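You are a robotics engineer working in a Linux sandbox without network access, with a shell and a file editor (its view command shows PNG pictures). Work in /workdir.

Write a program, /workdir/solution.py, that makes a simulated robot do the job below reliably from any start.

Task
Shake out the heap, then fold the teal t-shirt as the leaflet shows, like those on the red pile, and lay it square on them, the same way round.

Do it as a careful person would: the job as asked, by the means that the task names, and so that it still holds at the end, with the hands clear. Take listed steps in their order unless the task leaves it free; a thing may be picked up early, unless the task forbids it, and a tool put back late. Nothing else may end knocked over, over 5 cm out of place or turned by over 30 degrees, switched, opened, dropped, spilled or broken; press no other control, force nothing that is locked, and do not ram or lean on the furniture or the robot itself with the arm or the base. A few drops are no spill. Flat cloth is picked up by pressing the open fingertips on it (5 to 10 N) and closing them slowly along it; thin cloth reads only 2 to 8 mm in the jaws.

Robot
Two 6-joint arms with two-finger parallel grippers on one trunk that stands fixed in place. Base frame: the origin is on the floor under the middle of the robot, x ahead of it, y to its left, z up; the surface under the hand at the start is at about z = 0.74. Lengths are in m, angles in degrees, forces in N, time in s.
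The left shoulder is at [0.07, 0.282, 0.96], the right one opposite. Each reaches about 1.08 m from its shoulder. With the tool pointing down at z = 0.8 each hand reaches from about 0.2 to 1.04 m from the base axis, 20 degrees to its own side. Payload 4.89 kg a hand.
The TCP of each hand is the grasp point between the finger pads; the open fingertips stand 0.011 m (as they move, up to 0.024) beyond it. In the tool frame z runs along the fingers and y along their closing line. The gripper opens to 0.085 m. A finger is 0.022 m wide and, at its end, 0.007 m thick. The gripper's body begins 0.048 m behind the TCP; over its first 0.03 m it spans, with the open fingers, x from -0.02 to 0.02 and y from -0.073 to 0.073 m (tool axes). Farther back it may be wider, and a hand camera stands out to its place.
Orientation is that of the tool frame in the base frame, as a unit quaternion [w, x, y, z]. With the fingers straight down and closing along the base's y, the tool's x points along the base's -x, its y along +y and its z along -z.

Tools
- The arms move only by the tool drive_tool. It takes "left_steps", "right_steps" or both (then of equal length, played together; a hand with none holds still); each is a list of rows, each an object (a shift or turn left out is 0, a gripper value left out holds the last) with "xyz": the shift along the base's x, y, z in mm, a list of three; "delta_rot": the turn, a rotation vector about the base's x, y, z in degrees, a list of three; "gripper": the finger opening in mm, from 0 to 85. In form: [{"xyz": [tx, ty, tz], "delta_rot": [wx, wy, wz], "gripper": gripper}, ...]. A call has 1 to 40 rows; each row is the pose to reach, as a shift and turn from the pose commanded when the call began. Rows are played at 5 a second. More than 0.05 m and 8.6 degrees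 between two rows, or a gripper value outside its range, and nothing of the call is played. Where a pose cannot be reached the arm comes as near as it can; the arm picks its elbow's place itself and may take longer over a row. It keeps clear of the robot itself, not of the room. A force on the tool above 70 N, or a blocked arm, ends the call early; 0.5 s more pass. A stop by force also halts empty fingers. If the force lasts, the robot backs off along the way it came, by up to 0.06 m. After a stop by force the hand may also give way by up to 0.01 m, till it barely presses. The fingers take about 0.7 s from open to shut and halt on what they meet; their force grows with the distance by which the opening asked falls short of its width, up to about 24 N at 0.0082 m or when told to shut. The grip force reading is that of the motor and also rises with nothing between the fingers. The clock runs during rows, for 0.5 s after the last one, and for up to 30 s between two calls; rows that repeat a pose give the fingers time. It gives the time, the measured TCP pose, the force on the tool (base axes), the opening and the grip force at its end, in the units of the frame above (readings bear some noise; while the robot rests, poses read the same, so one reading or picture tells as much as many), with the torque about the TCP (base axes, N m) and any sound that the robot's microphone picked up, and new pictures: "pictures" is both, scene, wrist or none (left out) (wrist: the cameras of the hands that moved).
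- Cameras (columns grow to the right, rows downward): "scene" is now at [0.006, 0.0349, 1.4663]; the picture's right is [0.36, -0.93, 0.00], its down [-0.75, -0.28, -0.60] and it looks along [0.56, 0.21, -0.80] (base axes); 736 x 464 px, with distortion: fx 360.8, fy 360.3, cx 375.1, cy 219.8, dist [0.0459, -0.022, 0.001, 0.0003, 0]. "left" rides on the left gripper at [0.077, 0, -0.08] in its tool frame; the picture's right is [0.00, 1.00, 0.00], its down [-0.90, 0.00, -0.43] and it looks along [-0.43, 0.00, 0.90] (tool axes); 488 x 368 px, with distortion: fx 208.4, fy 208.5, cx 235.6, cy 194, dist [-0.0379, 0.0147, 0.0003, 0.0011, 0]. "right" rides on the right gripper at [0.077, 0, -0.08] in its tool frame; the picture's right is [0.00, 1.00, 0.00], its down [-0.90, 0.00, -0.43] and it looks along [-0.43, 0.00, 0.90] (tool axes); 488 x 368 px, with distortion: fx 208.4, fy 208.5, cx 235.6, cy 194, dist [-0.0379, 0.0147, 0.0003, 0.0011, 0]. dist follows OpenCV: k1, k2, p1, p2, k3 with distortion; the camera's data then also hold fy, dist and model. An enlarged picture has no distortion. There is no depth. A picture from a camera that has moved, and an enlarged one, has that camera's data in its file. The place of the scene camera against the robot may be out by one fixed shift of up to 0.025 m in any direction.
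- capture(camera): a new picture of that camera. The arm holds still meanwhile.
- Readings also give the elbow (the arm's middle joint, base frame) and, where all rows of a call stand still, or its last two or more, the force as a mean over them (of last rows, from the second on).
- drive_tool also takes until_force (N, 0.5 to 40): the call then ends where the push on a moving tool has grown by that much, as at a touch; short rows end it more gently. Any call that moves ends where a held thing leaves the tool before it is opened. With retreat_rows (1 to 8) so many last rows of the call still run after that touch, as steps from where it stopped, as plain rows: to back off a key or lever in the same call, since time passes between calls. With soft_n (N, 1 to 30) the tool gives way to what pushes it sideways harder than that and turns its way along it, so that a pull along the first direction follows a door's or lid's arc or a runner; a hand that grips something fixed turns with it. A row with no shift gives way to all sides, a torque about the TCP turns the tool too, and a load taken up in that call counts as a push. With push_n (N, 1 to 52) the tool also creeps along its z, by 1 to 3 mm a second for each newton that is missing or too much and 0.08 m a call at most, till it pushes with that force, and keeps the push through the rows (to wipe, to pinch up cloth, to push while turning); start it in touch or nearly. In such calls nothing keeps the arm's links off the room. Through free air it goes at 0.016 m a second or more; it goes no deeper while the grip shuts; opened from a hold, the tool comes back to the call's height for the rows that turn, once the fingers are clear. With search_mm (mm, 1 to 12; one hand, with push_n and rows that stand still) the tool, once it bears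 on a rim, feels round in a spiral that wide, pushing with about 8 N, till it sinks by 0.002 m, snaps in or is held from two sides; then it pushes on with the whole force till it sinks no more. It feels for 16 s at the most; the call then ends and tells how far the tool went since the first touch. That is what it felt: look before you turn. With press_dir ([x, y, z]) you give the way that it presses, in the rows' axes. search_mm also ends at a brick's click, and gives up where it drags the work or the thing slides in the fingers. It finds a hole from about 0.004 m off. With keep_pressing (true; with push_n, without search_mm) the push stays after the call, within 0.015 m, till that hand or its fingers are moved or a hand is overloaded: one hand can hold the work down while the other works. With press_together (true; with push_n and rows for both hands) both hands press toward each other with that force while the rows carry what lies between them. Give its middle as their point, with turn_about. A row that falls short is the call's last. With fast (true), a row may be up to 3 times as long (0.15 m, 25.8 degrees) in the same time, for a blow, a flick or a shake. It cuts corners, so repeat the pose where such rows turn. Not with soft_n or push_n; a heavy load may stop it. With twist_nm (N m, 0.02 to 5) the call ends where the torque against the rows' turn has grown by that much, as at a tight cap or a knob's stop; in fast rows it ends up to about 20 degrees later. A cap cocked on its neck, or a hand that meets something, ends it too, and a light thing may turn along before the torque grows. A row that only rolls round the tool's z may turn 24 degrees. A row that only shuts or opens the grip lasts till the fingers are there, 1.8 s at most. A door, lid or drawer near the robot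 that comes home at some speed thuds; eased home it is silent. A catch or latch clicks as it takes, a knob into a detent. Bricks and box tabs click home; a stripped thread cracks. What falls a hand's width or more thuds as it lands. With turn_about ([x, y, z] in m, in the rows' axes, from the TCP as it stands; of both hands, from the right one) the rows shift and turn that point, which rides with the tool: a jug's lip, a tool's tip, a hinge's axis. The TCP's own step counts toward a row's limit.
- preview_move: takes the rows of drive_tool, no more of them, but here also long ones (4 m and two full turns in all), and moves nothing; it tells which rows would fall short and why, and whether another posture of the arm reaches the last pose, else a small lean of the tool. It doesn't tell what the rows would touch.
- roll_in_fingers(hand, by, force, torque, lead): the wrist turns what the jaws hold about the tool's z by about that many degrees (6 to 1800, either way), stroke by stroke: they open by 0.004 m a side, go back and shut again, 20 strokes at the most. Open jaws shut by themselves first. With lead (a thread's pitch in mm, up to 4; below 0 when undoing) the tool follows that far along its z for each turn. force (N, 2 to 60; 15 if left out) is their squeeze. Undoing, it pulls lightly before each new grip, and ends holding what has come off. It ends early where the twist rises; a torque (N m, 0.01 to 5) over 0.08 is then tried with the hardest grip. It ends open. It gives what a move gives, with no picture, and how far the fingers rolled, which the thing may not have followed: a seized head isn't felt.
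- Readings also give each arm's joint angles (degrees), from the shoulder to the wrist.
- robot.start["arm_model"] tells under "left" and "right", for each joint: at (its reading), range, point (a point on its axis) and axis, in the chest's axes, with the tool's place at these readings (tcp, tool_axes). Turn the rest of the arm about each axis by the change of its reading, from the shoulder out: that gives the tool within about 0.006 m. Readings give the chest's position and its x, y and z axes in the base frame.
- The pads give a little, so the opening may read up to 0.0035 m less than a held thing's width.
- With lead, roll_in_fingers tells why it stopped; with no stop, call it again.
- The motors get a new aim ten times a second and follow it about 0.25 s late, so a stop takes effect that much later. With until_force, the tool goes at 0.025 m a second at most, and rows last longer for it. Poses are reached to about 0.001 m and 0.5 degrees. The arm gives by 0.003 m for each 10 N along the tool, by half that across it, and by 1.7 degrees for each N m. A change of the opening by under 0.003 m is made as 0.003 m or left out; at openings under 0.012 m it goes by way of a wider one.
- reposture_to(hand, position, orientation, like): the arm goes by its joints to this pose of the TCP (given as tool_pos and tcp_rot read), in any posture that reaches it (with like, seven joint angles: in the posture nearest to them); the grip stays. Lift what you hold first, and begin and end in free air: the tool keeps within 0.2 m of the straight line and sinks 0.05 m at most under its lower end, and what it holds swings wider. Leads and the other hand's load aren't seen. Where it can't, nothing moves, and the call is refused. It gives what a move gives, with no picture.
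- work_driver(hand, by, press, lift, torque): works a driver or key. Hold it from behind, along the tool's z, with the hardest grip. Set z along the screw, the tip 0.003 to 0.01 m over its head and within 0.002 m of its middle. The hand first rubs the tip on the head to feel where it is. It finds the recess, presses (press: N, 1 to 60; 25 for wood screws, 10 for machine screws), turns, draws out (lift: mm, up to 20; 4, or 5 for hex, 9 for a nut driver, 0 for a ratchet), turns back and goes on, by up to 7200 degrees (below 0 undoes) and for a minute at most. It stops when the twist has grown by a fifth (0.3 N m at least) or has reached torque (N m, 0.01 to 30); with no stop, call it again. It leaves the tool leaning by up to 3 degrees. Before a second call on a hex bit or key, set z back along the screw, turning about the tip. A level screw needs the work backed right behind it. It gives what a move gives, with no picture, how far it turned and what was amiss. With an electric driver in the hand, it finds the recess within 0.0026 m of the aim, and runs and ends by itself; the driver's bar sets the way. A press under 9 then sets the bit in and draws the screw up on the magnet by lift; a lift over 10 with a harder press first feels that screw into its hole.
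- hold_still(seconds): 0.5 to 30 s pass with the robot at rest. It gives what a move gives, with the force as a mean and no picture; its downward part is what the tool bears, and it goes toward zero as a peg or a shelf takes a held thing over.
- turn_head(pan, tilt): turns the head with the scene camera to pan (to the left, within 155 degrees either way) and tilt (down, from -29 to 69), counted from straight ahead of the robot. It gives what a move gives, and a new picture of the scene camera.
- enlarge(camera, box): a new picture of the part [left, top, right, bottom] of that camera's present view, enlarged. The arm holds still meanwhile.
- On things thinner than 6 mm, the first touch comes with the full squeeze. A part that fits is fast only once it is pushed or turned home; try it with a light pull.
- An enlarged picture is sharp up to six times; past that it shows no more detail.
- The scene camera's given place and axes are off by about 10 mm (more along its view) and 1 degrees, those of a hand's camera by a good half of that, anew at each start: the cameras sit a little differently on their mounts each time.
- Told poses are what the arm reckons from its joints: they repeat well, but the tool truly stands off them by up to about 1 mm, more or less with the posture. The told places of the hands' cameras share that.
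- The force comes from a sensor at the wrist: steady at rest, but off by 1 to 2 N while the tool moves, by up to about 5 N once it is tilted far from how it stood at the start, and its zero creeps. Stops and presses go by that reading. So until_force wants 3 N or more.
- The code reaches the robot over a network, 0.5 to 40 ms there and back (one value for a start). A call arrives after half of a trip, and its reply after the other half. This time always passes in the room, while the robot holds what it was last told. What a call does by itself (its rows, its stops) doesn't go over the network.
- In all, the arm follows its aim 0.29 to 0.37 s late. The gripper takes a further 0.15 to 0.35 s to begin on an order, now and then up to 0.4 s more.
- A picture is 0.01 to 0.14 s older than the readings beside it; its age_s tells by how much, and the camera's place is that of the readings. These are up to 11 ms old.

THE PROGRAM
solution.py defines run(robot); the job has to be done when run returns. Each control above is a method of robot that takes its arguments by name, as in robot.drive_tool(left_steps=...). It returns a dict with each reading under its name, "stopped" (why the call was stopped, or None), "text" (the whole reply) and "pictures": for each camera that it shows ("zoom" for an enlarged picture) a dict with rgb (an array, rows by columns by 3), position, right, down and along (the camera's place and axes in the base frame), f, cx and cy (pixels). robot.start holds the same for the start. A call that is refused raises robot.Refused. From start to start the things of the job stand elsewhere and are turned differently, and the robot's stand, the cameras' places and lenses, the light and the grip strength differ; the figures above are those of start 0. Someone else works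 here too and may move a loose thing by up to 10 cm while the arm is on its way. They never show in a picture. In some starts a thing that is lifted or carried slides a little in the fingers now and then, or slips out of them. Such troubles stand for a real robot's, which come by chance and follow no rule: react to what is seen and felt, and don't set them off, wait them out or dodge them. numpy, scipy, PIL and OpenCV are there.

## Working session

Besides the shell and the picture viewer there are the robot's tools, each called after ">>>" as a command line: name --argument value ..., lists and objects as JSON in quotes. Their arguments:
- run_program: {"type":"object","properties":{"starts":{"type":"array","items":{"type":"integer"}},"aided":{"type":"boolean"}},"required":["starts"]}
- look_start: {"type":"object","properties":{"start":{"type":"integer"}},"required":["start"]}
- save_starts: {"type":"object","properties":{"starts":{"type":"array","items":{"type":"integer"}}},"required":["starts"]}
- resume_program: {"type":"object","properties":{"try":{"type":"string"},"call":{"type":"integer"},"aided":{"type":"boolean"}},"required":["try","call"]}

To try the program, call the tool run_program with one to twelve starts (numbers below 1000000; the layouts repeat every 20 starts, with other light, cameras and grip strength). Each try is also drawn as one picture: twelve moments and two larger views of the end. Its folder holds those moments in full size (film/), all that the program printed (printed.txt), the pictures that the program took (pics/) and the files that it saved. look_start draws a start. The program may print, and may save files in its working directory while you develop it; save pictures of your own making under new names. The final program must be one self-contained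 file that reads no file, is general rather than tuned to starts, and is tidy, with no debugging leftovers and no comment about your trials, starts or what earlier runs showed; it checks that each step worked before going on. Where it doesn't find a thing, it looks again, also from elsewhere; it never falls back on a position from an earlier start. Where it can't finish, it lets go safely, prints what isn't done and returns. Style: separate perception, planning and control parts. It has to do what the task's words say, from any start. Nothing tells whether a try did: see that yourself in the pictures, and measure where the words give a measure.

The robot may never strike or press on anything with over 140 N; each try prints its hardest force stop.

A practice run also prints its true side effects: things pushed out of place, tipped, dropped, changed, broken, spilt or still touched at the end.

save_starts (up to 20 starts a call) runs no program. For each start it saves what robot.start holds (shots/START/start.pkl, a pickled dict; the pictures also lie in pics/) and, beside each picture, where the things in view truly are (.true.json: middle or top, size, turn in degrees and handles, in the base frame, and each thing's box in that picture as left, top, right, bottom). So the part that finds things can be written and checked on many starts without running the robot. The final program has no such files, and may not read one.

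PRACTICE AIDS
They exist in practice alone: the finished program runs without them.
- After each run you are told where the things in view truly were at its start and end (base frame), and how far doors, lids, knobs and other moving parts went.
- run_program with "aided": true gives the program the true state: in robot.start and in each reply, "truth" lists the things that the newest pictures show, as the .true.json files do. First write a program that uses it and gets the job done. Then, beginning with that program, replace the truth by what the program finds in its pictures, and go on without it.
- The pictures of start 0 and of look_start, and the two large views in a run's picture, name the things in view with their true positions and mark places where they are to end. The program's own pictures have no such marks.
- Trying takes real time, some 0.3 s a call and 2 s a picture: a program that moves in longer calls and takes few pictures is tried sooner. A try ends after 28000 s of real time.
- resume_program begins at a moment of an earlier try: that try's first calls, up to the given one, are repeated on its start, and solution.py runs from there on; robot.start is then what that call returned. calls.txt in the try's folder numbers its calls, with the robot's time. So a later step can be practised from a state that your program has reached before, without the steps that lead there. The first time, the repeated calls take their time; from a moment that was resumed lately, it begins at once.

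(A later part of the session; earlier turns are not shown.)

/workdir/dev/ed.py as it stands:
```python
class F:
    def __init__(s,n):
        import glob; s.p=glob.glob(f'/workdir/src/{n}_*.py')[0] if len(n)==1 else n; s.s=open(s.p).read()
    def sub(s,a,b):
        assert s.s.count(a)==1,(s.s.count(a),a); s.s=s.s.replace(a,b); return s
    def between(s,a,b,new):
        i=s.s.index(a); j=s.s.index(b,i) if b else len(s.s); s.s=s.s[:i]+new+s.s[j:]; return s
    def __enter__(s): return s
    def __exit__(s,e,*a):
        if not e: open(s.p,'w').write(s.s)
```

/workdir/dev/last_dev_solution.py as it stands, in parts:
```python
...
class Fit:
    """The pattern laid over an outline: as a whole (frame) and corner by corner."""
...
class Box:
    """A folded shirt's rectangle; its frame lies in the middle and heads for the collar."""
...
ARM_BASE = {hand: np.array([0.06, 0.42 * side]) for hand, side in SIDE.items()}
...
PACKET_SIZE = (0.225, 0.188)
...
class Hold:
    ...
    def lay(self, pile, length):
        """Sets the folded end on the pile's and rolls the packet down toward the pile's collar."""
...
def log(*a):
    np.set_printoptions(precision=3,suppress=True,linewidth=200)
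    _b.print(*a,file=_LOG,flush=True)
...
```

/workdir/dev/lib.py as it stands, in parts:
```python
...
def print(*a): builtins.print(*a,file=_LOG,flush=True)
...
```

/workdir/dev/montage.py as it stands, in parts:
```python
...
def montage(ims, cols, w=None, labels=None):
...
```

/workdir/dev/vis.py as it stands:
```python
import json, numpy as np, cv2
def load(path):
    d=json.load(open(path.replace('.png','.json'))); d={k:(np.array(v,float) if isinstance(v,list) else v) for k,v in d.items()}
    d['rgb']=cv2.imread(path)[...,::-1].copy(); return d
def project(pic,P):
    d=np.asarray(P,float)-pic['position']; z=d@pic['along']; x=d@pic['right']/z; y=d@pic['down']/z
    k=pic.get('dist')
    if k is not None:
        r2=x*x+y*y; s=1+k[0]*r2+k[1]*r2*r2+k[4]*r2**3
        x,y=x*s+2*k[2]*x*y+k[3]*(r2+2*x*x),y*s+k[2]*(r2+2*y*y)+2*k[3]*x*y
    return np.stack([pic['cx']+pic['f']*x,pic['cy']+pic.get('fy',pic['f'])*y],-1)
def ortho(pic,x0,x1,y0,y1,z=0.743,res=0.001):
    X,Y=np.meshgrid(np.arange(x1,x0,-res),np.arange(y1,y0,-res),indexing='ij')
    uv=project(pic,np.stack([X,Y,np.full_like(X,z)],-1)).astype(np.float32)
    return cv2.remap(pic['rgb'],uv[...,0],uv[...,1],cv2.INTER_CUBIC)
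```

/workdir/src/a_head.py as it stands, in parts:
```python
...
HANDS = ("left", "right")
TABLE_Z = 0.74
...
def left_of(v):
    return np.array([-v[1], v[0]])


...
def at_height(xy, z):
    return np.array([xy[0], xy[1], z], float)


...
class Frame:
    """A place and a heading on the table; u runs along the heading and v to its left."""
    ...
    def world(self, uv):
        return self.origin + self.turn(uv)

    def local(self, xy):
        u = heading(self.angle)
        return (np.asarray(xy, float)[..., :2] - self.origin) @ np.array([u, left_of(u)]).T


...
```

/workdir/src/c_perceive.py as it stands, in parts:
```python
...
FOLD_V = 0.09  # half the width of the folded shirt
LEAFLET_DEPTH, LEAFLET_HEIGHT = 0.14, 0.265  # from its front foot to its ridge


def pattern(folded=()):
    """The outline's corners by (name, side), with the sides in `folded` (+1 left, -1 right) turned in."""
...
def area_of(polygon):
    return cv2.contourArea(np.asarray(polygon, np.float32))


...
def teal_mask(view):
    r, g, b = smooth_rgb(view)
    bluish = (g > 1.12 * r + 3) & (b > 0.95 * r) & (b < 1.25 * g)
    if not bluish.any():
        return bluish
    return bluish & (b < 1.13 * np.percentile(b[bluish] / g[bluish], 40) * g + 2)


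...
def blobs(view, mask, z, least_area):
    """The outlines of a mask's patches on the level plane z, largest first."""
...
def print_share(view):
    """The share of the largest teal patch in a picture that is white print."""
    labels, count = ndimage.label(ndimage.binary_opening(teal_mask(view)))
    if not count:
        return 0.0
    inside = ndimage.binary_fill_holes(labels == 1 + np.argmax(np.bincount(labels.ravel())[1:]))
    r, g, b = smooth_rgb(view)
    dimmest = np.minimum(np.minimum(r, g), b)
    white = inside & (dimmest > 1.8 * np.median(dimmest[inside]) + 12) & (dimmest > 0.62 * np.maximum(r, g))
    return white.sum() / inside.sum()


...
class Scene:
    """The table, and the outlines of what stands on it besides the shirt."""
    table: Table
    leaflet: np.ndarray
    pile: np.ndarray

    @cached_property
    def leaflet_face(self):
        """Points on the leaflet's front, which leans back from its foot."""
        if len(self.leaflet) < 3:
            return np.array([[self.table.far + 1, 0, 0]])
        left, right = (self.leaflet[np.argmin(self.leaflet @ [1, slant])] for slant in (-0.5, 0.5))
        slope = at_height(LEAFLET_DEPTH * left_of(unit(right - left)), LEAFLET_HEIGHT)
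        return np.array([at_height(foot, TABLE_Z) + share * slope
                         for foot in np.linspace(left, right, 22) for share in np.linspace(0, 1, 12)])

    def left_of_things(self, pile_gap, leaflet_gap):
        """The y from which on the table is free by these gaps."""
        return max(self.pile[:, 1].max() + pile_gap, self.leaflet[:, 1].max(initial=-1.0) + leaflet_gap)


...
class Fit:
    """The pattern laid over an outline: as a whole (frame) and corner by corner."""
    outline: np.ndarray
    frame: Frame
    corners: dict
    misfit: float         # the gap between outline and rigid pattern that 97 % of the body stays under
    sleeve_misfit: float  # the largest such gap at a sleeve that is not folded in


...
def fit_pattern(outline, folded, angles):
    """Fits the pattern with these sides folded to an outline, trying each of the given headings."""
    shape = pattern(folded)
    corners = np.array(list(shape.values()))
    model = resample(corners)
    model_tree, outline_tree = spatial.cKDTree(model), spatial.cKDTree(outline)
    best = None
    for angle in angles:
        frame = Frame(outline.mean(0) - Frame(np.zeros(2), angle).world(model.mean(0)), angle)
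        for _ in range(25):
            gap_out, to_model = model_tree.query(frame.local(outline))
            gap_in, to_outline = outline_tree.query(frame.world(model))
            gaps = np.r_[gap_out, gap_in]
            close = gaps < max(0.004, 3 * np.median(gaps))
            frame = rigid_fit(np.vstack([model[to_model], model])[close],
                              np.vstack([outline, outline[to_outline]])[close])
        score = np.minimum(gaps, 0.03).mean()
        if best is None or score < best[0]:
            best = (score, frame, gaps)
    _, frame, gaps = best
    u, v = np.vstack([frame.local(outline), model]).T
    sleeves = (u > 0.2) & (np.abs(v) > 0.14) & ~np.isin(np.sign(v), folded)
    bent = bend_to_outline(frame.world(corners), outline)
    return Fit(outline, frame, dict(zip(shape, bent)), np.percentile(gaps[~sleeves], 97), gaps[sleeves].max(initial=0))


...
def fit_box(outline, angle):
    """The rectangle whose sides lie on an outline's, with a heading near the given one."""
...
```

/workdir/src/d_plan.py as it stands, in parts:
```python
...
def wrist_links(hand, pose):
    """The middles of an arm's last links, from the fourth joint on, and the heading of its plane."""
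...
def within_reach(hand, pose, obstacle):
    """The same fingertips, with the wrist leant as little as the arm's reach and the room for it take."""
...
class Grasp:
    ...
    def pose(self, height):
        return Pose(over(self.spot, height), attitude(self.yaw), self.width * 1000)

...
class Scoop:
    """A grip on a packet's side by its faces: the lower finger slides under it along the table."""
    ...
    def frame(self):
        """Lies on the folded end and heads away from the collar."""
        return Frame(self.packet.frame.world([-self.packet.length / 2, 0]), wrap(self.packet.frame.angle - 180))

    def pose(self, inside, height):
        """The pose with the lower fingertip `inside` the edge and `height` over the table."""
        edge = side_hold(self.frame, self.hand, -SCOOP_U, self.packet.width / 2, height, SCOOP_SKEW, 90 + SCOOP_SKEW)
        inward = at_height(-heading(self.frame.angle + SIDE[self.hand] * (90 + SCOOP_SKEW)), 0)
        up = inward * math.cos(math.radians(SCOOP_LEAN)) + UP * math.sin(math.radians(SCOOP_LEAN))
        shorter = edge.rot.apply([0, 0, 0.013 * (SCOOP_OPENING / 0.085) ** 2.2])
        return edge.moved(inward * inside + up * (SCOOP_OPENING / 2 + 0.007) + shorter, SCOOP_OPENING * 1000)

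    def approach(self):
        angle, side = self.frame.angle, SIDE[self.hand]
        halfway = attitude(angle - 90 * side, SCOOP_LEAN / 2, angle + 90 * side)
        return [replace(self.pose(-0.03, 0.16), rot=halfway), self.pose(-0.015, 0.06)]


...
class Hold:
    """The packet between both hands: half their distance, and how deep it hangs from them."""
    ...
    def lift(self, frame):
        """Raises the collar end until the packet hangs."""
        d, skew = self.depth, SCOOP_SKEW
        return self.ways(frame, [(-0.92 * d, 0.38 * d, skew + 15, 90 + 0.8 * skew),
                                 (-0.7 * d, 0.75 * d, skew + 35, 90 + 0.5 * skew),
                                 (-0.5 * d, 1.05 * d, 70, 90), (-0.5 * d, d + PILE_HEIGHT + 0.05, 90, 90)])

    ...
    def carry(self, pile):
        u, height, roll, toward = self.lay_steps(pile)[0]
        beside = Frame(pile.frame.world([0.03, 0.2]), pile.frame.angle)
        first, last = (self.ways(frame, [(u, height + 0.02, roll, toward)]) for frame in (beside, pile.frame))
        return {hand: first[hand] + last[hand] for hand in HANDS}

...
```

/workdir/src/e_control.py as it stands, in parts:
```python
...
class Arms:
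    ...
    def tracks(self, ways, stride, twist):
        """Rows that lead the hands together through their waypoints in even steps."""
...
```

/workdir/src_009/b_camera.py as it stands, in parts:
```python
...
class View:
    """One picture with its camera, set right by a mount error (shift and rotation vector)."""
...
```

View /workdir/v/a.png

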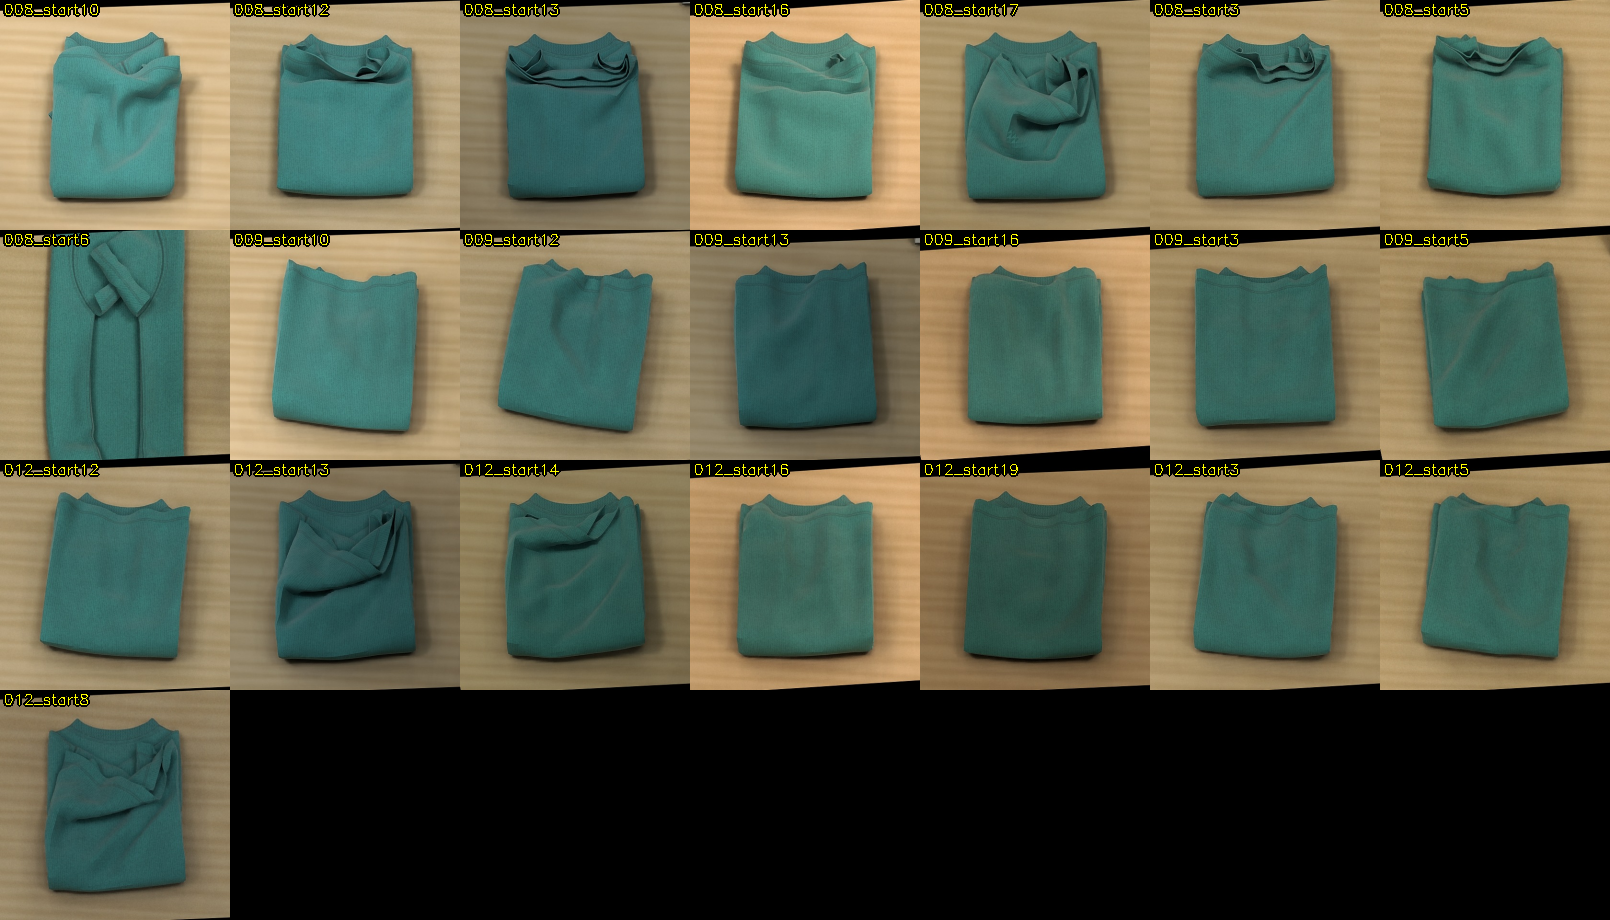

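```bash
cd /workdir; python - <<'E'
import glob,cv2,sys
sys.path.insert(0,'dev'); from montage import montage
fs=[f for d in sorted(glob.glob('runs/00[89]_*')+glob.glob('runs/01[012]_*')) for f in sorted(glob.glob(d+'/s*_end.jpg'))[:1]]
cv2.imwrite('v/a.png',montage([cv2.imread(f) for f in fs],5,320,[f.split('/')[1] for f in fs]))
E
```

```text
(no output)
```

View /workdir/v/a.png

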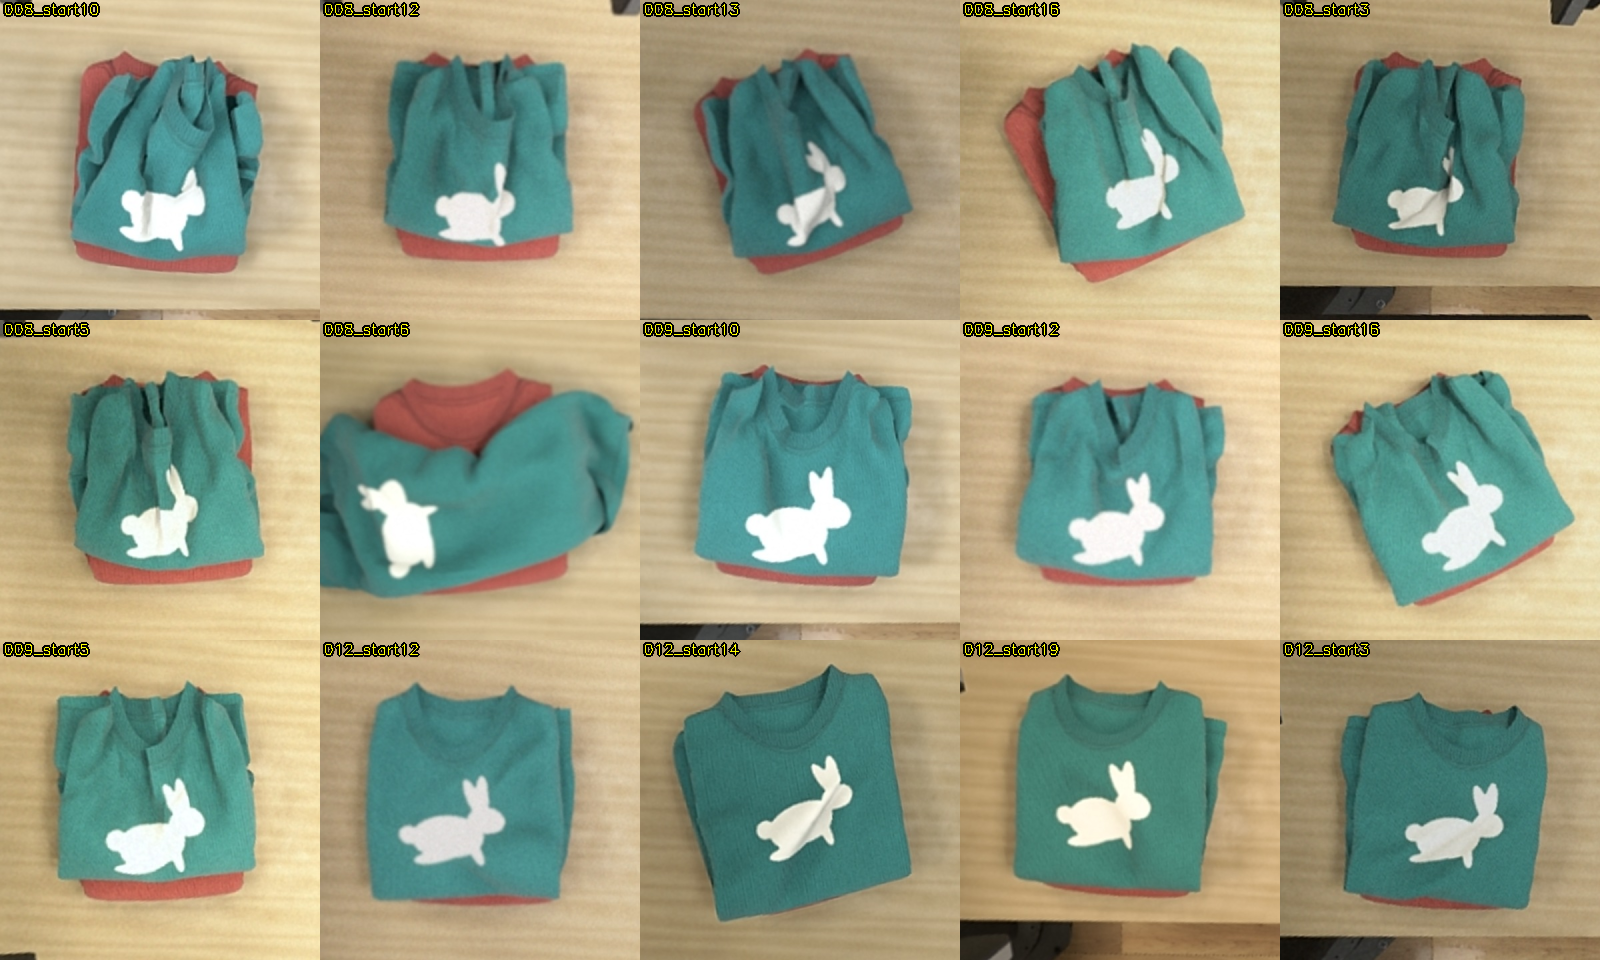

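```bash
cd /workdir; for s in 13 16 8; do echo == $s; grep -n "cal " runs/012_start$s/log.txt | cut -c1-260;  grep -A14 "> scoop_up" runs/012_start$s/log.txt | cut -c1-520; grep "^  *Box" runs/012_start$s/log.txt | tail -1| cut -c1-200; done; for s in 3 12 14 19; do grep "^  *Box" runs/012_start$s/log.txt | tail -1| cut -c1-200; done
```

```text
== 13
18:  cal [-13.761   2.117 -15.103  -1.76   -0.094 -17.011] Table(near=np.float64(0.20400000000000013), far=np.float64(0.8960000000000007), left=np.float64(0.6000000000000014), width=1.2) pile left -0.22151246294040475 leaflet left -0.0959999999999992 ridge [ 0
> scoop_up
  #62 drive t=99.8 r=1451 l[0.505, 0.176, 0.835] F[0.0, 1.1, -1.0] o42.4 g0.1 r[0.502, -0.041, 0.836] F[1.8, 0.9, 0.1] o41.9 g0.1
  #63 drive t=100.8 r=1453 l[0.504, 0.177, 0.817] F[0.1, 1.1, -0.4] o42.4 g0.1 r[0.502, -0.042, 0.808] F[1.6, 0.7, 0.7] o41.9 g0.0 >> left hand out of reach, approached as far as the arm can: row 1 (row 1: joint 6 at its end (1 is at the shoulder); short by 0.009 m and 1.0 degrees)
!! scoop_up a hand did not get where it had to go
!! turn a hand did not get where it had to go
TIME UP
END
   Box(frame=Frame(origin=array([0.554, 0.068]), angle=np.float64(179.56000000000006)), length=np.float64(0.24646862820623294), width=np.float64(0.18900246102244728)) beyond 0.011 True
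== 16
18:  cal [-14.928  -1.328 -16.846  -6.921   4.439   6.105] Table(near=np.float64(0.20400000000000013), far=np.float64(0.8920000000000007), left=np.float64(0.5480000000000014), width=1.2) pile left -0.26890028968082463 leaflet left -0.18399999999999928 ridge [ 
> scoop_up
  #62 drive t=98.3 r=1268 l[0.489, 0.14, 0.835] F[-1.6, 4.1, -4.3] o42.6 g0.1 r[0.499, -0.088, 0.835] F[0.7, -1.6, 0.4] o42.6 g0.0
  #63 drive t=99.3 r=1270 l[0.489, 0.14, 0.78] F[-1.2, 4.3, -4.2] o42.6 g0.1 r[0.499, -0.087, 0.78] F[1.4, -2.7, 0.0] o42.6 g0.0
  #64 drive t=100.4 r=1272 l[0.489, 0.141, 0.776] F[-0.9, 4.3, -3.6] o42.6 g0.1 r[0.499, -0.086, 0.777] F[0.5, -1.4, 0.9] o42.6 g0.0 >> stopped in row 1 (left hand): the force on the tool changed by as much as was asked; the commanded pose now lies on the row's line, as far along as the tool got
  #65 drive t=102.0 r=1295 l[0.495, 0.12, 0.776] F[-1.5, 4.4, -3.9] o42.6 g0.1 r[0.503, -0.067, 0.777] F[0.5, -1.7, 0.4] o42.6 g0.0 >> the right forearm leant on something, up to 13 N
  #66 drive t=103.3 r=1326 l[0.495, 0.121, 0.776] F[-1.3, 4.7, -3.8] o5.3 g25.5 r[0.503, -0.067, 0.777] F[0.6, -1.3, 0.7] o5.7 g25.3
  #67 drive t=106.1 r=1398 l[0.494, 0.131, 0.776] F[-1.1, 3.7, -3.9] o5.3 g25.5 r[0.503, -0.078, 0.776] F[0.9, -1.1, 0.9] o5.7 g25.9
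  #68 drive t=106.9 r=1420 l[0.494, 0.128, 0.776] F[-1.5, 4.5, -4.1] o5.3 g25.7 r[0.503, -0.075, 0.776] F[1.0, -1.8, 0.6] o5.7 g25.9
   (Frame(origin=array([0.669, 0.034]), angle=np.float64(2.5)), Hold(half=np.float64(0.08119593785123959), depth=np.float64(0.16521397039507438)))
  #69 enlarge TRUE [[0.473, 0.069, 0.746], [0.494, -0.031, 0.755], [0.53, 0.079, 0.75], [0.544, -0.026, 0.746]] [0.45, 0.026, 0.742] top 0.784 open 0.27 box [[0.463, 0.113, 0.764], [0.466, -0.062, 0.754], [0.664, -0.061, 0.748], [0.655, 0.125, 0.751]]
  #70 drive t=110.1 r=1537 l[0.582, 0.133, 1.009] F[-1.4, 3.2, -5.3] o4.9 g26.3 r[0.591, -0.071, 1.008] F[1.5, -2.1, -0.1] o5.3 g25.4
  #71 drive t=114.1 r=1613 l[0.299, -0.3, 0.973] F[0.0, 1.7, -3.9] o4.9 g26.0 r[0.391, -0.492, 0.974] F[0.5, 0.7, 0.6] o4.9 g25.9 >> left hand out of reach, approached as far as the arm can: row 17 (row 17: the arm would meet the other arm; short by 0.01 m and 0.0 degrees)
!! turn a hand did not get where it had to go
TIME UP
END
   Box(frame=Frame(origin=array([0.55 , 0.029]), angle=np.float64(182.5)), length=np.float64(0.23777957432398222), width=np.float64(0.18800924955798645)) beyond 0.006 True
== 8
18:  cal [ -7.809  -8.357   1.069  -9.701   6.296 -12.991] Table(near=np.float64(0.20400000000000013), far=np.float64(0.8960000000000007), left=np.float64(0.5480000000000014), width=1.2) pile left -0.2700887972853945 leaflet left -0.16399999999999926 ridge [ 0
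> scoop_up
  #62 drive t=95.1 r=1259 l[0.501, 0.146, 0.832] F[-2.3, -1.6, 1.9] o36.0 g0.0 r[0.502, -0.086, 0.832] F[-4.4, 1.5, 4.9] o36.8 g0.0
  #63 drive t=96.1 r=1261 l[0.501, 0.147, 0.778] F[-3.1, -2.2, 1.9] o36.0 g0.0 r[0.503, -0.085, 0.777] F[-4.6, 1.5, 4.9] o36.8 g0.1 >> the right forearm leant on something, up to 15 N
  #64 drive t=97.3 r=1270 l[0.5, 0.147, 0.774] F[-2.8, -1.8, 4.0] o35.6 g0.0 r[0.502, -0.084, 0.774] F[-4.2, 1.6, 5.0] o36.8 g0.1 >> the right forearm leant on something, up to 21 N stopped in row 1 (left hand): the force on the tool changed by as much as was asked; the commanded pose now lies on the row's line, as far along as the tool got
  #65 drive t=98.3 r=1283 l[0.502, 0.143, 0.774] F[-2.6, -2.1, 1.7] o36.0 g0.1 r[0.505, -0.081, 0.774] F[-4.4, 1.5, 5.1] o36.8 g0.0 >> the right forearm leant on something, up to 38 N stops so far: 1 stopped in row 3 (right hand): the arm was blocked; the commanded pose is now the measured one
  #66 drive t=99.7 r=1302 l[0.502, 0.143, 0.774] F[-2.6, -2.0, 1.9] o0.0 g32.0 r[0.505, -0.08, 0.774] F[-4.4, 1.5, 4.7] o0.0 g32.7 >> the right forearm leant on something, up to 7 N stops so far: 1
!! scoop_up the shirt was not in the fingers after scooping
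!! turn the shirt was not in the fingers after scooping
TIME UP
END
   Box(frame=Frame(origin=array([0.554, 0.031]), angle=np.float64(180.5)), length=np.float64(0.24601163956005137), width=np.float64(0.18807302767806622)) beyond 0.010 True
   Box(frame=Frame(origin=array([0.553, 0.031]), angle=np.float64(184.0)), length=np.float64(0.23657198291926887), width=np.float64(0.18960948493457852)) beyond 0.007 True
   Box(frame=Frame(origin=array([0.558, 0.03 ]), angle=np.float64(185.5)), length=np.float64(0.23743703339770633), width=np.float64(0.18868644098031342)) beyond 0.004 True
   Box(frame=Frame(origin=array([0.558, 0.034]), angle=np.float64(184.5)), length=np.float64(0.24068340886413897), width=np.float64(0.1917229456163575)) beyond 0.007 True
   Box(frame=Frame(origin=array([0.553, 0.03 ]), angle=np.float64(184.0)), length=np.float64(0.23937871555223372), width=np.float64(0.18967237344879076)) beyond 0.003 True
```

```bash
cd /workdir; python - <<'E'
import pickle,numpy as np
np.set_printoptions(precision=4,suppress=True)
s=pickle.load(open('shots/3/start.pkl','rb'))
for h in('left','right'):
    m=s['arm_model'][h]; print(h,{k:v for k,v in m.items() if k!='joints'})
    for j in m['joints']: print('  ',j)
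E
```

```text
left {'at': [8.47, 13.85, 0.0, 94.55, 108.39, 90.0, 8.48], 'range': [[-170.0, 170.0], [-95.0, 112.0], [0.0, 0.0], [2.0, 164.0], [-66.0, 273.0], [-170.0, 170.0], [-175.0, 175.0]], 'point': [[0.06, 0.42, 0.0], [0.0397, 0.2835, 0.0], [0.0397, 0.2835, 0.0], [0.1596, 0.3981, 0.4126], [0.5275, 0.3433, 0.2889], [0.5088, 0.2177, 0.2889], [0.6077, 0.203, 0.1889]], 'axis': [[0.0, 0.0, -1.0], [0.1472, 0.9891, 0.0], [0.0, 0.0, 0.0], [0.1472, 0.9891, 0.0], [-0.1472, -0.9891, 0.0], [0.9891, -0.1472, -0.0001], [0.0001, -0.0001, 1.0]], 'slides': [False, False, False, False, False, False, False], 'tcp': [0.6077, 0.203, 0.0469], 'tool_axes': [[-1.0, -0.0003, 0.0001], [-0.0003, 1.0, 0.0001], [-0.0001, 0.0001, -1.0]]}Traceback (most recent call last):
  File "<stdin>", line 6, in <module>
KeyError: 'joints'
```

```bash
cd /workdir; cat > dev/ik.py <<'E'
import pickle,numpy as np
from scipy.spatial.transform import Rotation as R_
from scipy import optimize as O_
_M=pickle.load(open('/workdir/shots/3/start.pkl','rb'))['arm_model']
def fk(h,q):
    m=_M[h]; P=np.array(m['point']+[m['tcp']],float); A=np.array(m['axis'],float); T=np.array(m['tool_axes'],float); qq=np.insert(q,2,0)
    for k in range(7):
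        if k==2: continue
        r=R_.from_rotvec(A[k]/np.linalg.norm(A[k])*np.radians(qq[k]-m['at'][k])); P[k+1:]=P[k]+r.apply(P[k+1:]-P[k]); A[k+1:]=r.apply(A[k+1:]); T=r.apply(T)
    return P+[0,0,0.96],A,R_.from_matrix(T.T)
def home(h): return np.delete(np.array(_M[h]['at'],float),2)
def ik(h,tcp,rot,q):
    def f(q): P,A,r=fk(h,q); return np.r_[P[-1]-tcp,0.2*(r*rot.inv()).as_rotvec()]
    s=O_.least_squares(f,q,x_scale=50,method='lm'); return s.x,np.linalg.norm(s.fun)
def follow(h,poses,n=4):
    q=home(h); P,A,r=fk(h,q); p=P[-1]; out=[]
    for g in poses:
        d=(g.rot*r.inv()).as_rotvec()
        for s in np.arange(1,n+1)/n: q,e=ik(h,p+s*(g.tcp-p),R_.from_rotvec(s*d)*r,q)
        p,r=g.tcp,g.rot; out.append(q.copy())
    return out
E
python - <<'E'
import sys,glob; sys.path.insert(0,'dev')
exec(''.join(open(f).read() for f in sorted(glob.glob('src/[a-d]_*.py'))))
from ik import *
np.set_printoptions(precision=2,suppress=True,linewidth=200)
for y,a in((.03,176),(.03,184),(.03,192),(.068,179.5),(.068,187),(.1,190),(.13,193),(.13,185)):
    B=Box(Frame(np.array([.555,y]),a),.24,.188); s=''
    for h in HANDS:
        S=Scoop(B,h); q=follow(h,S.approach()+[S.pose(-.015,0)])[-1]; P,A,r=fk(h,q); s+=f' {h} {q.round()} j4 {P[4]} j5 {P[5]}'
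    print(y,a,s)
E
```

```text
0.03 176  left [  -7.   38.  137.  180.   35. -174.] j4 [0.36 0.45 0.9 ] j5 [0.37 0.33 0.9 ] right [   4.   46.  136.  211.   41. -144.] j4 [ 0.35 -0.4   0.87] j5 [ 0.34 -0.27  0.87]
0.03 184  left [  -6.   42.  141.  202.   37. -158.] j4 [0.32 0.44 0.88] j5 [0.33 0.31 0.88] right [   1.   42.  133.  192.   37. -159.] j4 [ 0.38 -0.41  0.89] j5 [ 0.37 -0.28  0.89]
0.03 192  left [  -3.   47.  144.  221.   42. -142.] j4 [0.3  0.43 0.86] j5 [0.3  0.3  0.86] right [  -0.   39.  128.  172.   35. -175.] j4 [ 0.41 -0.41  0.91] j5 [ 0.41 -0.29  0.91]
0.068 179.5  left [ -13.   37.  141.  180.   35. -177.] j4 [0.33 0.47 0.91] j5 [0.35 0.35 0.91] right [   8.   46.  132.  207.   41. -143.] j4 [ 0.38 -0.37  0.86] j5 [ 0.36 -0.24  0.86]
0.068 187  left [ -11.   42.  145.  201.   36. -162.] j4 [0.29 0.46 0.89] j5 [0.32 0.34 0.89] right [   6.   43.  129.  190.   37. -157.] j4 [ 0.4  -0.38  0.88] j5 [ 0.39 -0.25  0.88]
0.1 190  left [ -16.   41.  148.  202.   36. -165.] j4 [0.27 0.47 0.89] j5 [0.3  0.35 0.89] right [   9.   44.  124.  187.   37. -157.] j4 [ 0.43 -0.36  0.88] j5 [ 0.41 -0.23  0.88]
0.13 193  left [ -21.   41.  151.  202.   36. -168.] j4 [0.25 0.48 0.9 ] j5 [0.29 0.36 0.9 ] right [  12.   45.  120.  184.   37. -157.] j4 [ 0.45 -0.33  0.88] j5 [ 0.43 -0.21  0.88]
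0.13 185  left [ -22.   34.  146.  178.   35. -183.] j4 [0.28 0.5  0.92] j5 [0.33 0.38 0.92] right [  14.   47.  124.  200.   41. -142.] j4 [ 0.42 -0.32  0.86] j5 [ 0.39 -0.2   0.86]
```

```bash
cd /workdir; python - <<'E'
import sys,glob; sys.path.insert(0,'dev')
exec(''.join(open(f).read() for f in sorted(glob.glob('src/[a-d]_*.py'))))
from ik import *
np.set_printoptions(precision=2,suppress=True,linewidth=200)
LAY_PATH=[(0.04,-0.005,185,75),(0.065,-0.025,180,78)]
PILES=[(.479,-.232,30),(.461,-.497,-13),(.378,-.339,11),(.354,-.37,-4),(.452,-.239,31),(.46,-.363,3),(.396,-.538,6),(.479,-.402,-23),(.363,-.369,-1),(.43,-.471,-27),(.364,-.341,-5),(.41,-.237,-18),(.448,-.404,-1),(.389,-.342,20),(.538,-.348,17),(.411,-.362,-9),(.453,-.395,25),(.56,-.374,30),(.365,-.373,-16),(.401,-.394,-4)]
B=Box(Frame(np.array([.555,.03]),184),.24,.188); H=Hold(.08,.153)
for k,(x,y,a) in enumerate(PILES):
    P=Box(Frame(np.array([x,y]),a),*PACKET_SIZE); s=''
    for h in HANDS:
        S=Scoop(B,h); W=S.approach()+[S.pose(0,0)]+H.lift(S.frame)[h]+H.carry(P)[h]+H.lay(P)[h]
        W=[within_reach(h,p,np.zeros((0,3))) for p in W]
        Q=follow(h,W,2); s+=f' {h} j6 {np.array(Q)[[2,6,7,9,10,12],5].round()} j1,j5 {Q[9][[0,4]].round()}'
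    print(k,s)
E
```

```text
0  left j6 [-154.  -92.   73.   89.   82.   65.] j1,j5 [41. 63.] right j6 [-156.  -93.  -42.  -56.  -61.  -68.] j1,j5 [-21.  71.]
1  left j6 [-154.  -92.   21.   47.   43.   29.] j1,j5 [44. 38.] right j6 [-156.  -93.  -39.  -56.  -61.  -67.] j1,j5 [-64.  71.]
2  left j6 [-154.  -92.   57.   79.   73.   56.] j1,j5 [48. 54.] right j6 [-156.  -93.  -44.  -61.  -67.  -72.] j1,j5 [-49.  78.]
3  left j6 [-154.  -92.   29.   61.   56.   40.] j1,j5 [46. 43.] right j6 [-156.  -93.  -40.  -62.  -67.  -71.] j1,j5 [-65.  79.]
4  left j6 [-154.  -92.   79.   92.   85.   68.] j1,j5 [45. 67.] right j6 [-156.  -93.  -43.  -57.  -63.  -69.] j1,j5 [-23.  73.]
5  left j6 [-154.  -92.   35.   64.   58.   43.] j1,j5 [41. 44.] right j6 [-156.  -93.  -37.  -55.  -60.  -66.] j1,j5 [-47.  70.]
6  left j6 [-154.  -92.   70.   82.   76.   61.] j1,j5 [56. 56.] right j6 [-156.  -93.  -58.  -67.  -73.  -79.] j1,j5 [-64.  86.]
7  left j6 [-154.  -92.   -9.   17.   14.    3.] j1,j5 [36. 35.] right j6 [-156.  -93.  -15.  -46.  -51.  -56.] j1,j5 [-61.  60.]
8  left j6 [-154.  -92.   35.   65.   59.   44.] j1,j5 [46. 45.] right j6 [-156.  -93.  -41.  -62.  -67.  -71.] j1,j5 [-62.  78.]
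9  left j6 [-154.  -92.   -5.   21.   17.    6.] j1,j5 [42. 35.] right j6 [-156.  -93.  -27.  -53.  -58.  -63.] j1,j5 [-74.  68.]
10  left j6 [-154.  -92.   20.   56.   50.   35.] j1,j5 [43. 41.] right j6 [-156.  -93.  -34.  -59.  -64.  -68.] j1,j5 [-62.  75.]
11  left j6 [-154.  -92.  -21.   11.    7.   -3.] j1,j5 [28. 35.] right j6 [-156.  -93.   13.  -43.  -47.  -50.] j1,j5 [-51.  57.]
12  left j6 [-154.  -92.   35.   61.   56.   41.] j1,j5 [43. 43.] right j6 [-156.  -93.  -39.  -57.  -62.  -68.] j1,j5 [-54.  72.]
13  left j6 [-154.  -92.   77.   90.   83.   66.] j1,j5 [52. 64.] right j6 [-156.  -93.  -49.  -63.  -68.  -74.] j1,j5 [-43.  80.]
14  left j6 [-154.  -92.   59.   78.   71.   56.] j1,j5 [40. 53.] right j6 [-156.  -93.  -43.  -56.  -61.  -68.] j1,j5 [-34.  71.]
15  left j6 [-154.  -92.   12.   46.   42.   27.] j1,j5 [40. 38.] right j6 [-156.  -93.  -29.  -55.  -60.  -65.] j1,j5 [-59.  70.]
16  left j6 [-154.  -92.   86.   94.   87.   71.] j1,j5 [53. 68.] right j6 [-156.  -93.  -54.  -64.  -70.  -76.] j1,j5 [-40.  82.]
17  left j6 [-154.  -92.   85.   93.   86.   70.] j1,j5 [46. 67.] right j6 [-156.  -93.  -53.  -61.  -67.  -74.] j1,j5 [-30.  78.]
18  left j6 [-154.  -92.    4.   38.   34.   20.] j1,j5 [42. 36.] right j6 [-156.  -93.  -30.  -59.  -64.  -68.] j1,j5 [-73.  75.]
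19  left j6 [-154.  -92.   30.   59.   54.   39.] j1,j5 [44. 42.] right j6 [-156.  -93.  -39.  -59.  -64.  -69.] j1,j5 [-60.  75.]
```

```bash
cd /workdir; cat > dev/t6.py <<'E'
import sys,glob; sys.path.insert(0,'dev')
exec(''.join(open(f).read() for f in sorted(glob.glob('src/[a-e]_*.py'))))
np.set_printoptions(precision=3,suppress=True,linewidth=200)
PILES=[(.479,-.232,30),(.461,-.497,-13),(.378,-.339,11),(.354,-.37,-4),(.452,-.239,31),(.46,-.363,3),(.396,-.538,6),(.479,-.402,-23),(.363,-.369,-1),(.43,-.471,-27),(.364,-.341,-5),(.41,-.237,-18),(.448,-.404,-1),(.389,-.342,20),(.538,-.348,17),(.411,-.362,-9),(.453,-.395,25),(.56,-.374,30),(.365,-.373,-16),(.401,-.394,-4)]
def gap(l,r):
    sh=at_height(ARM_BASE['right']+0.15*left_of(wrist_links('right',r)[1]),0.96); c=l.tcp+l.rot.apply([.077,0,-.08]); return np.linalg.norm(c-sh)
def run(k,path,lean,d):
    global LAY_PATH,SCOOP_LEAN
    LAY_PATH,SCOOP_LEAN=path,lean; x,y,a=PILES[k]; P=Box(Frame(np.array([x,y]),a),*PACKET_SIZE); H=Hold(.08,d)
    W={h:[within_reach(h,p,np.zeros((0,3))) for p in H.carry(P)[h]+H.lay(P)[h]] for h in HANDS}
    class A(Arms):
        def __init__(s): pass
        def pose(s,h): return H.lift(Frame(np.array([.67,.04]),4))[h][-1]
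    T=A().tracks(W,0.01,4); g=[gap(l,r) for l,r in zip(T['left'],T['right'])]; i=np.argmin(g); return round(g[i],3),round(i/len(g),2)
if __name__=='__main__':
  print('16 bad',run(16,[(0.005,-0.005,170,75),(0.05,-0.035,170,78)],62,.165),'3 ok',run(3,[(0.04,-0.015,185,75),(0.065,-0.035,180,78)],55,.163),'19 ok',run(19,[(0.015,0.0,150,75),(0.055,-0.03,155,78)],55,.163))
  for k in range(20): print(k,*[run(k,[(0.04,-0.005,r,t),(0.065,-0.025,r-5,t+3)],53,.153) for r,t in((185,75),(185,60),(185,45),(165,75),(165,60))])
E
python dev/t6.py
```

```text
16 bad (np.float64(0.079), np.float64(0.73)) 3 ok (np.float64(0.174), np.float64(0.77)) 19 ok (np.float64(0.181), np.float64(0.72))
0 (np.float64(0.223), np.float64(0.73)) (np.float64(0.26), np.float64(0.73)) (np.float64(0.297), np.float64(0.73)) (np.float64(0.221), np.float64(0.73)) (np.float64(0.254), np.float64(0.73))
1 (np.float64(0.194), np.float64(0.75)) (np.float64(0.225), np.float64(0.74)) (np.float64(0.258), np.float64(0.74)) (np.float64(0.197), np.float64(0.75)) (np.float64(0.225), np.float64(0.74))
2 (np.float64(0.14), np.float64(0.74)) (np.float64(0.156), np.float64(0.74)) (np.float64(0.179), np.float64(0.74)) (np.float64(0.147), np.float64(0.74)) (np.float64(0.158), np.float64(0.74))
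3 (np.float64(0.171), np.float64(0.78)) (np.float64(0.17), np.float64(0.74)) (np.float64(0.177), np.float64(0.74)) (np.float64(0.184), np.float64(0.75)) (np.float64(0.178), np.float64(0.74))
4 (np.float64(0.193), np.float64(0.74)) (np.float64(0.23), np.float64(0.74)) (np.float64(0.267), np.float64(0.74)) (np.float64(0.191), np.float64(0.74)) (np.float64(0.224), np.float64(0.74))
5 (np.float64(0.2), np.float64(0.71)) (np.float64(0.229), np.float64(0.71)) (np.float64(0.259), np.float64(0.72)) (np.float64(0.204), np.float64(0.71)) (np.float64(0.23), np.float64(0.71))
6 (np.float64(0.087), np.float64(0.79)) (np.float64(0.126), np.float64(0.78)) (np.float64(0.153), np.float64(0.89)) (np.float64(0.069), np.float64(0.78)) (np.float64(0.107), np.float64(0.77))
7 (np.float64(0.283), np.float64(0.72)) (np.float64(0.302), np.float64(0.73)) (np.float64(0.321), np.float64(0.73)) (np.float64(0.292), np.float64(0.71)) (np.float64(0.309), np.float64(0.71))
8 (np.float64(0.161), np.float64(0.77)) (np.float64(0.165), np.float64(0.74)) (np.float64(0.177), np.float64(0.74)) (np.float64(0.172), np.float64(0.74)) (np.float64(0.171), np.float64(0.74))
9 (np.float64(0.225), np.float64(0.74)) (np.float64(0.24), np.float64(0.74)) (np.float64(0.254), np.float64(0.74)) (np.float64(0.235), np.float64(0.74)) (np.float64(0.247), np.float64(0.74))
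10 (np.float64(0.199), np.float64(0.76)) (np.float64(0.197), np.float64(0.73)) (np.float64(0.204), np.float64(0.73)) (np.float64(0.211), np.float64(0.73)) (np.float64(0.206), np.float64(0.73))
11 (np.float64(0.331), np.float64(0.72)) (np.float64(0.334), np.float64(0.73)) (np.float64(0.34), np.float64(0.73)) (np.float64(0.344), np.float64(0.7)) (np.float64(0.346), np.float64(0.71))
12 (np.float64(0.18), np.float64(0.73)) (np.float64(0.209), np.float64(0.73)) (np.float64(0.239), np.float64(0.72)) (np.float64(0.185), np.float64(0.73)) (np.float64(0.209), np.float64(0.73))
13 (np.float64(0.109), np.float64(0.76)) (np.float64(0.137), np.float64(0.76)) (np.float64(0.169), np.float64(0.75)) (np.float64(0.111), np.float64(0.76)) (np.float64(0.133), np.float64(0.76))
14 (np.float64(0.243), np.float64(0.71)) (np.float64(0.28), np.float64(0.72)) (np.float64(0.319), np.float64(0.73)) (np.float64(0.239), np.float64(0.71)) (np.float64(0.274), np.float64(0.71))
15 (np.float64(0.211), np.float64(0.72)) (np.float64(0.223), np.float64(0.72)) (np.float64(0.239), np.float64(0.73)) (np.float64(0.221), np.float64(0.72)) (np.float64(0.23), np.float64(0.72))
16 (np.float64(0.126), np.float64(0.76)) (np.float64(0.166), np.float64(0.76)) (np.float64(0.201), np.float64(0.88)) (np.float64(0.114), np.float64(0.76)) (np.float64(0.151), np.float64(0.76))
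17 (np.float64(0.237), np.float64(0.62)) (np.float64(0.276), np.float64(0.62)) (np.float64(0.315), np.float64(0.88)) (np.float64(0.227), np.float64(0.64)) (np.float64(0.263), np.float64(0.64))
18 (np.float64(0.218), np.float64(0.77)) (np.float64(0.211), np.float64(0.73)) (np.float64(0.212), np.float64(0.73)) (np.float64(0.231), np.float64(0.74)) (np.float64(0.222), np.float64(0.73))
19 (np.float64(0.166), np.float64(0.73)) (np.float64(0.182), np.float64(0.73)) (np.float64(0.203), np.float64(0.73)) (np.float64(0.174), np.float64(0.73)) (np.float64(0.186), np.float64(0.73))
```

```bash
cd /workdir; grep -n "robot's body" runs/012_start0/log.txt | cut -c1-400; grep -B3 "robot's body" runs/012_start0/log.txt | cut -c1-200; cp -r src src_012; PYTHONPATH=dev python - <<'E'
from ed import F
with F('c') as f:
    f.sub('''LEAFLET_DEPTH, LEAFLET_HEIGHT = 0.14, 0.265  # from its front foot to its ridge
''','''LEAFLET_DEPTH, LEAFLET_HEIGHT = 0.14, 0.265  # from its front foot to its ridge
# The wall behind the table and the shelf on it, with a margin: (before the table's far edge, height).
WALL_PROFILE = [(0.04, TABLE_Z), (0.04, 1.39), (0.23, 1.47), (0.23, 1.9)]
''')
    f.sub('''    inside = ndimage.binary_fill_holes(labels == 1 + np.argmax(np.bincount(labels.ravel())[1:]))
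    r, g, b''','''    patch = ndimage.binary_fill_holes(labels == 1 + np.argmax(np.bincount(labels.ravel())[1:]))
    inside = ndimage.binary_erosion(patch, iterations=6)
    if not inside.any():
        return 0.0
    r, g, b''')
    f.sub('''    def left_of_things(''','''    @cached_property
    def obstacles(self):
        """Points on what stands higher than the pile: the leaflet, the wall and its shelf."""
        profile = np.vstack([np.linspace(a, b, 16) for a, b in zip(WALL_PROFILE, WALL_PROFILE[1:])])
        wall = [(self.table.far - before, y, z) for before, z in profile for y in np.arange(-0.9, 0.9, 0.04)]
        return np.vstack([self.leaflet_face, wall])

    def left_of_things(''')
    f.sub('''    misfit: float         # the gap between outline and rigid pattern that 97 % of the body stays under
    sleeve_misfit: float  # the largest such gap at a sleeve that is not folded in
''','''    misfit: float  # the gap between outline and rigid pattern that 97 % of the body stays under
    tucked: list   # the sides, not yet folded in, whose sleeve does not lie spread out
''')
    f.sub('''    return Fit(outline, frame, dict(zip(shape, bent)), np.percentile(gaps[~sleeves], 97), gaps[sleeves].max(initial=0))
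''','''    tucked = [side for side in (1, -1) if gaps[sleeves & (side * v > 0)].max(initial=0) > 0.03]
    return Fit(outline, frame, dict(zip(shape, bent)), np.percentile(gaps[~sleeves], 97), tucked)
''')
    f.s+='''

def collar_points(outline, frame):
    """How far to the left the collar's left and right points lie on a folded shirt with this frame."""
    u, v = frame.local(outline).T
    across = np.arange(-0.1, 0.1, 0.002)
    front = np.array([u[np.abs(v - at) < 0.002].max(initial=0.0) for at in across])
    merit = 1.5 * front - ndimage.grey_opening(front, size=17)
    return np.array([across[np.argmax(merit - (np.abs(side * across - 0.043) > 0.036))] for side in (1, -1)])


def crease_share(view, packet):
    """The share of a folded shirt's top, short of its collar end, that lies in dark creases."""
    uv = np.stack(np.meshgrid(np.arange(0.025 - packet.length / 2, packet.length / 2 - 0.075, 0.001),
                              np.arange(0.02 - packet.width / 2, packet.width / 2 - 0.02, 0.001)), -1)
    pixels = view.project(np.dstack([packet.frame.world(uv), np.full(uv.shape[:2], TABLE_Z + 0.025)])).astype(np.float32)
    green = cv2.remap(view.rgb[..., 1].astype(np.float32), pixels[..., 0], pixels[..., 1], cv2.INTER_LINEAR)
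    green = ndimage.gaussian_filter(green, 1.0)
    return np.mean(green < 0.75 * ndimage.grey_closing(green, size=15))
'''
E
cat > dev/t7.py <<'E'
import sys,glob,re; sys.path.insert(0,'dev')
exec(''.join(open(f).read() for f in sorted(glob.glob('src/[abc]_*.py'))))
from vis import load
def cal(d):
    m=re.search(r'cal \[(.*?)\]',open(d+'/log.txt').read()); return np.array([float(x) for x in m[1].split()])/1000
for d in sorted(sum((glob.glob('runs/%s_*'%r) for r in sys.argv[1:]),[])):
    out=[]
    for f in sorted(glob.glob(d+'/pics/*zoom*.png'))[6:]:
        n=int(f.split('/')[-1][:3])
        if not glob.glob(d+'/pics/%03d_scene.png'%(n-1)): continue
        v=View(load(f),cal(d)); o=blobs(v,teal_mask(v),0.76,0.01)
        if not o or not 0.036<area_of(o[0])<0.05: continue
        b=fit_box(o[0],180 if out else 0)
        if abs(b.width-.188)<.02: out.append('%.3fx%.3f %.4f'%(b.length,b.width,crease_share(v,b)))
    for f in sorted(glob.glob(d+'/pics/*right.png'))[1:]:
        v=View(load(f)); o=[x for x in blobs(v,teal_mask(v),0.80,0.02) if np.linalg.norm(x.mean(0)-v.position[:2])<.1]
        if o:
            m=re.search(r'PILE Box.*?array\(\[(.*?)\]\), angle=(?:np.float64\()?([-0-9.]+)',open(d+'/log.txt').read())
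            if m: out.append(str((collar_points(o[0],Frame(np.array(eval(m[1])),float(m[2])))*1000).round()))
    print(d,*out,sep=' | ')
E
python dev/t7.py 008 009 012
```

```text
120:  #89 drive t=141.5 r=2322 l[0.326, 0.385, 0.784] F[0.5, -0.9, 1.0] o36.4 g0.0 r[0.58, 0.088, 0.775] F[-0.8, -0.2, -0.2] o36.0 g0.1 >> left hand out of reach, approached as far as the arm can: row 3 (row 3: the arm would meet the robot's body; short by 0.01 m and 0.0 degrees)
  area 0.084 [0.445 0.178] print 0.000
  fit [] misfit 0.1263 sleeves 0.064 [0.676 0.194] 179.7
  #88 drive t=140.2 r=2313 l[0.325, 0.384, 0.844] F[0.1, 0.1, 1.0] o36.4 g0.0 r[0.58, 0.087, 0.844] F[-0.6, -0.4, -0.8] o36.0 g0.0
  #89 drive t=141.5 r=2322 l[0.326, 0.385, 0.784] F[0.5, -0.9, 1.0] o36.4 g0.0 r[0.58, 0.088, 0.775] F[-0.8, -0.2, -0.2] o36.0 g0.1 >> left hand out of reach, approached as far as the arm can: row 3 (
runs/008_start0
runs/008_start10
runs/008_start11
runs/008_start12
runs/008_start13
runs/008_start16
runs/008_start17
runs/008_start2
runs/008_start3
runs/008_start5
runs/008_start6
runs/008_start7
runs/009_start0 | 0.228x0.181 0.0152
runs/009_start10 | 0.218x0.190 0.0000 | 0.225x0.189 0.0000 | 0.225x0.189 0.0000 | [ 38. -36.] | [ 36. -40.]
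runs/009_start11 | 0.243x0.177 0.0851
runs/009_start12 | 0.219x0.186 0.0000 | 0.232x0.188 0.0002 | 0.232x0.189 0.0002 | [ 20. -32.] | [ 24. -30.]
runs/009_start13 | 0.221x0.188 0.0000 | 0.231x0.189 0.0000 | 0.232x0.189 0.0000
runs/009_start16 | 0.213x0.182 0.0000 | 0.227x0.184 0.0000 | 0.227x0.184 0.0000 | [ 30. -44.] | [ 32. -38.]
runs/009_start2
runs/009_start3 | 0.213x0.187 0.0000 | 0.233x0.188 0.0000 | 0.232x0.188 0.0000
runs/009_start4 | 0.241x0.189 0.1112
runs/009_start5 | 0.210x0.186 0.0000 | 0.224x0.187 0.0000 | 0.224x0.187 0.0000 | [ 32. -40.] | [ 36. -36.]
runs/009_start7
runs/009_start9 | 0.218x0.175 0.0054
runs/012_start0
runs/012_start11
runs/012_start12 | 0.216x0.185 0.0000 | 0.234x0.186 0.0000 | 0.234x0.186 0.0000 | [ 58. -34.] | [ 62. -32.]
runs/012_start13 | 0.229x0.185 0.0865 | 0.243x0.186 0.0711 | 0.243x0.186 0.0734
runs/012_start14 | 0.220x0.189 0.0233 | 0.238x0.190 0.0135 | 0.237x0.189 0.0140 | [ 40. -64.] | [ 38. -68.]
runs/012_start16 | 0.216x0.183 0.0000 | 0.234x0.185 0.0000 | 0.234x0.185 0.0000
runs/012_start19 | 0.222x0.185 0.0000 | 0.236x0.187 0.0000 | 0.236x0.187 0.0000 | [ 58. -34.] | [ 60. -32.]
runs/012_start2 | 0.224x0.208 0.0952
runs/012_start3 | 0.219x0.185 0.0000 | 0.233x0.187 0.0000 | 0.233x0.187 0.0000 | [ 22. -70.] | [ 28. -68.]
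runs/012_start5 | 0.212x0.187 0.0000 | 0.231x0.193 0.0000 | 0.231x0.193 0.0000
runs/012_start7
runs/012_start8 | 0.232x0.184 0.0492 | 0.243x0.186 0.0692 | 0.243x0.186 0.0690
```

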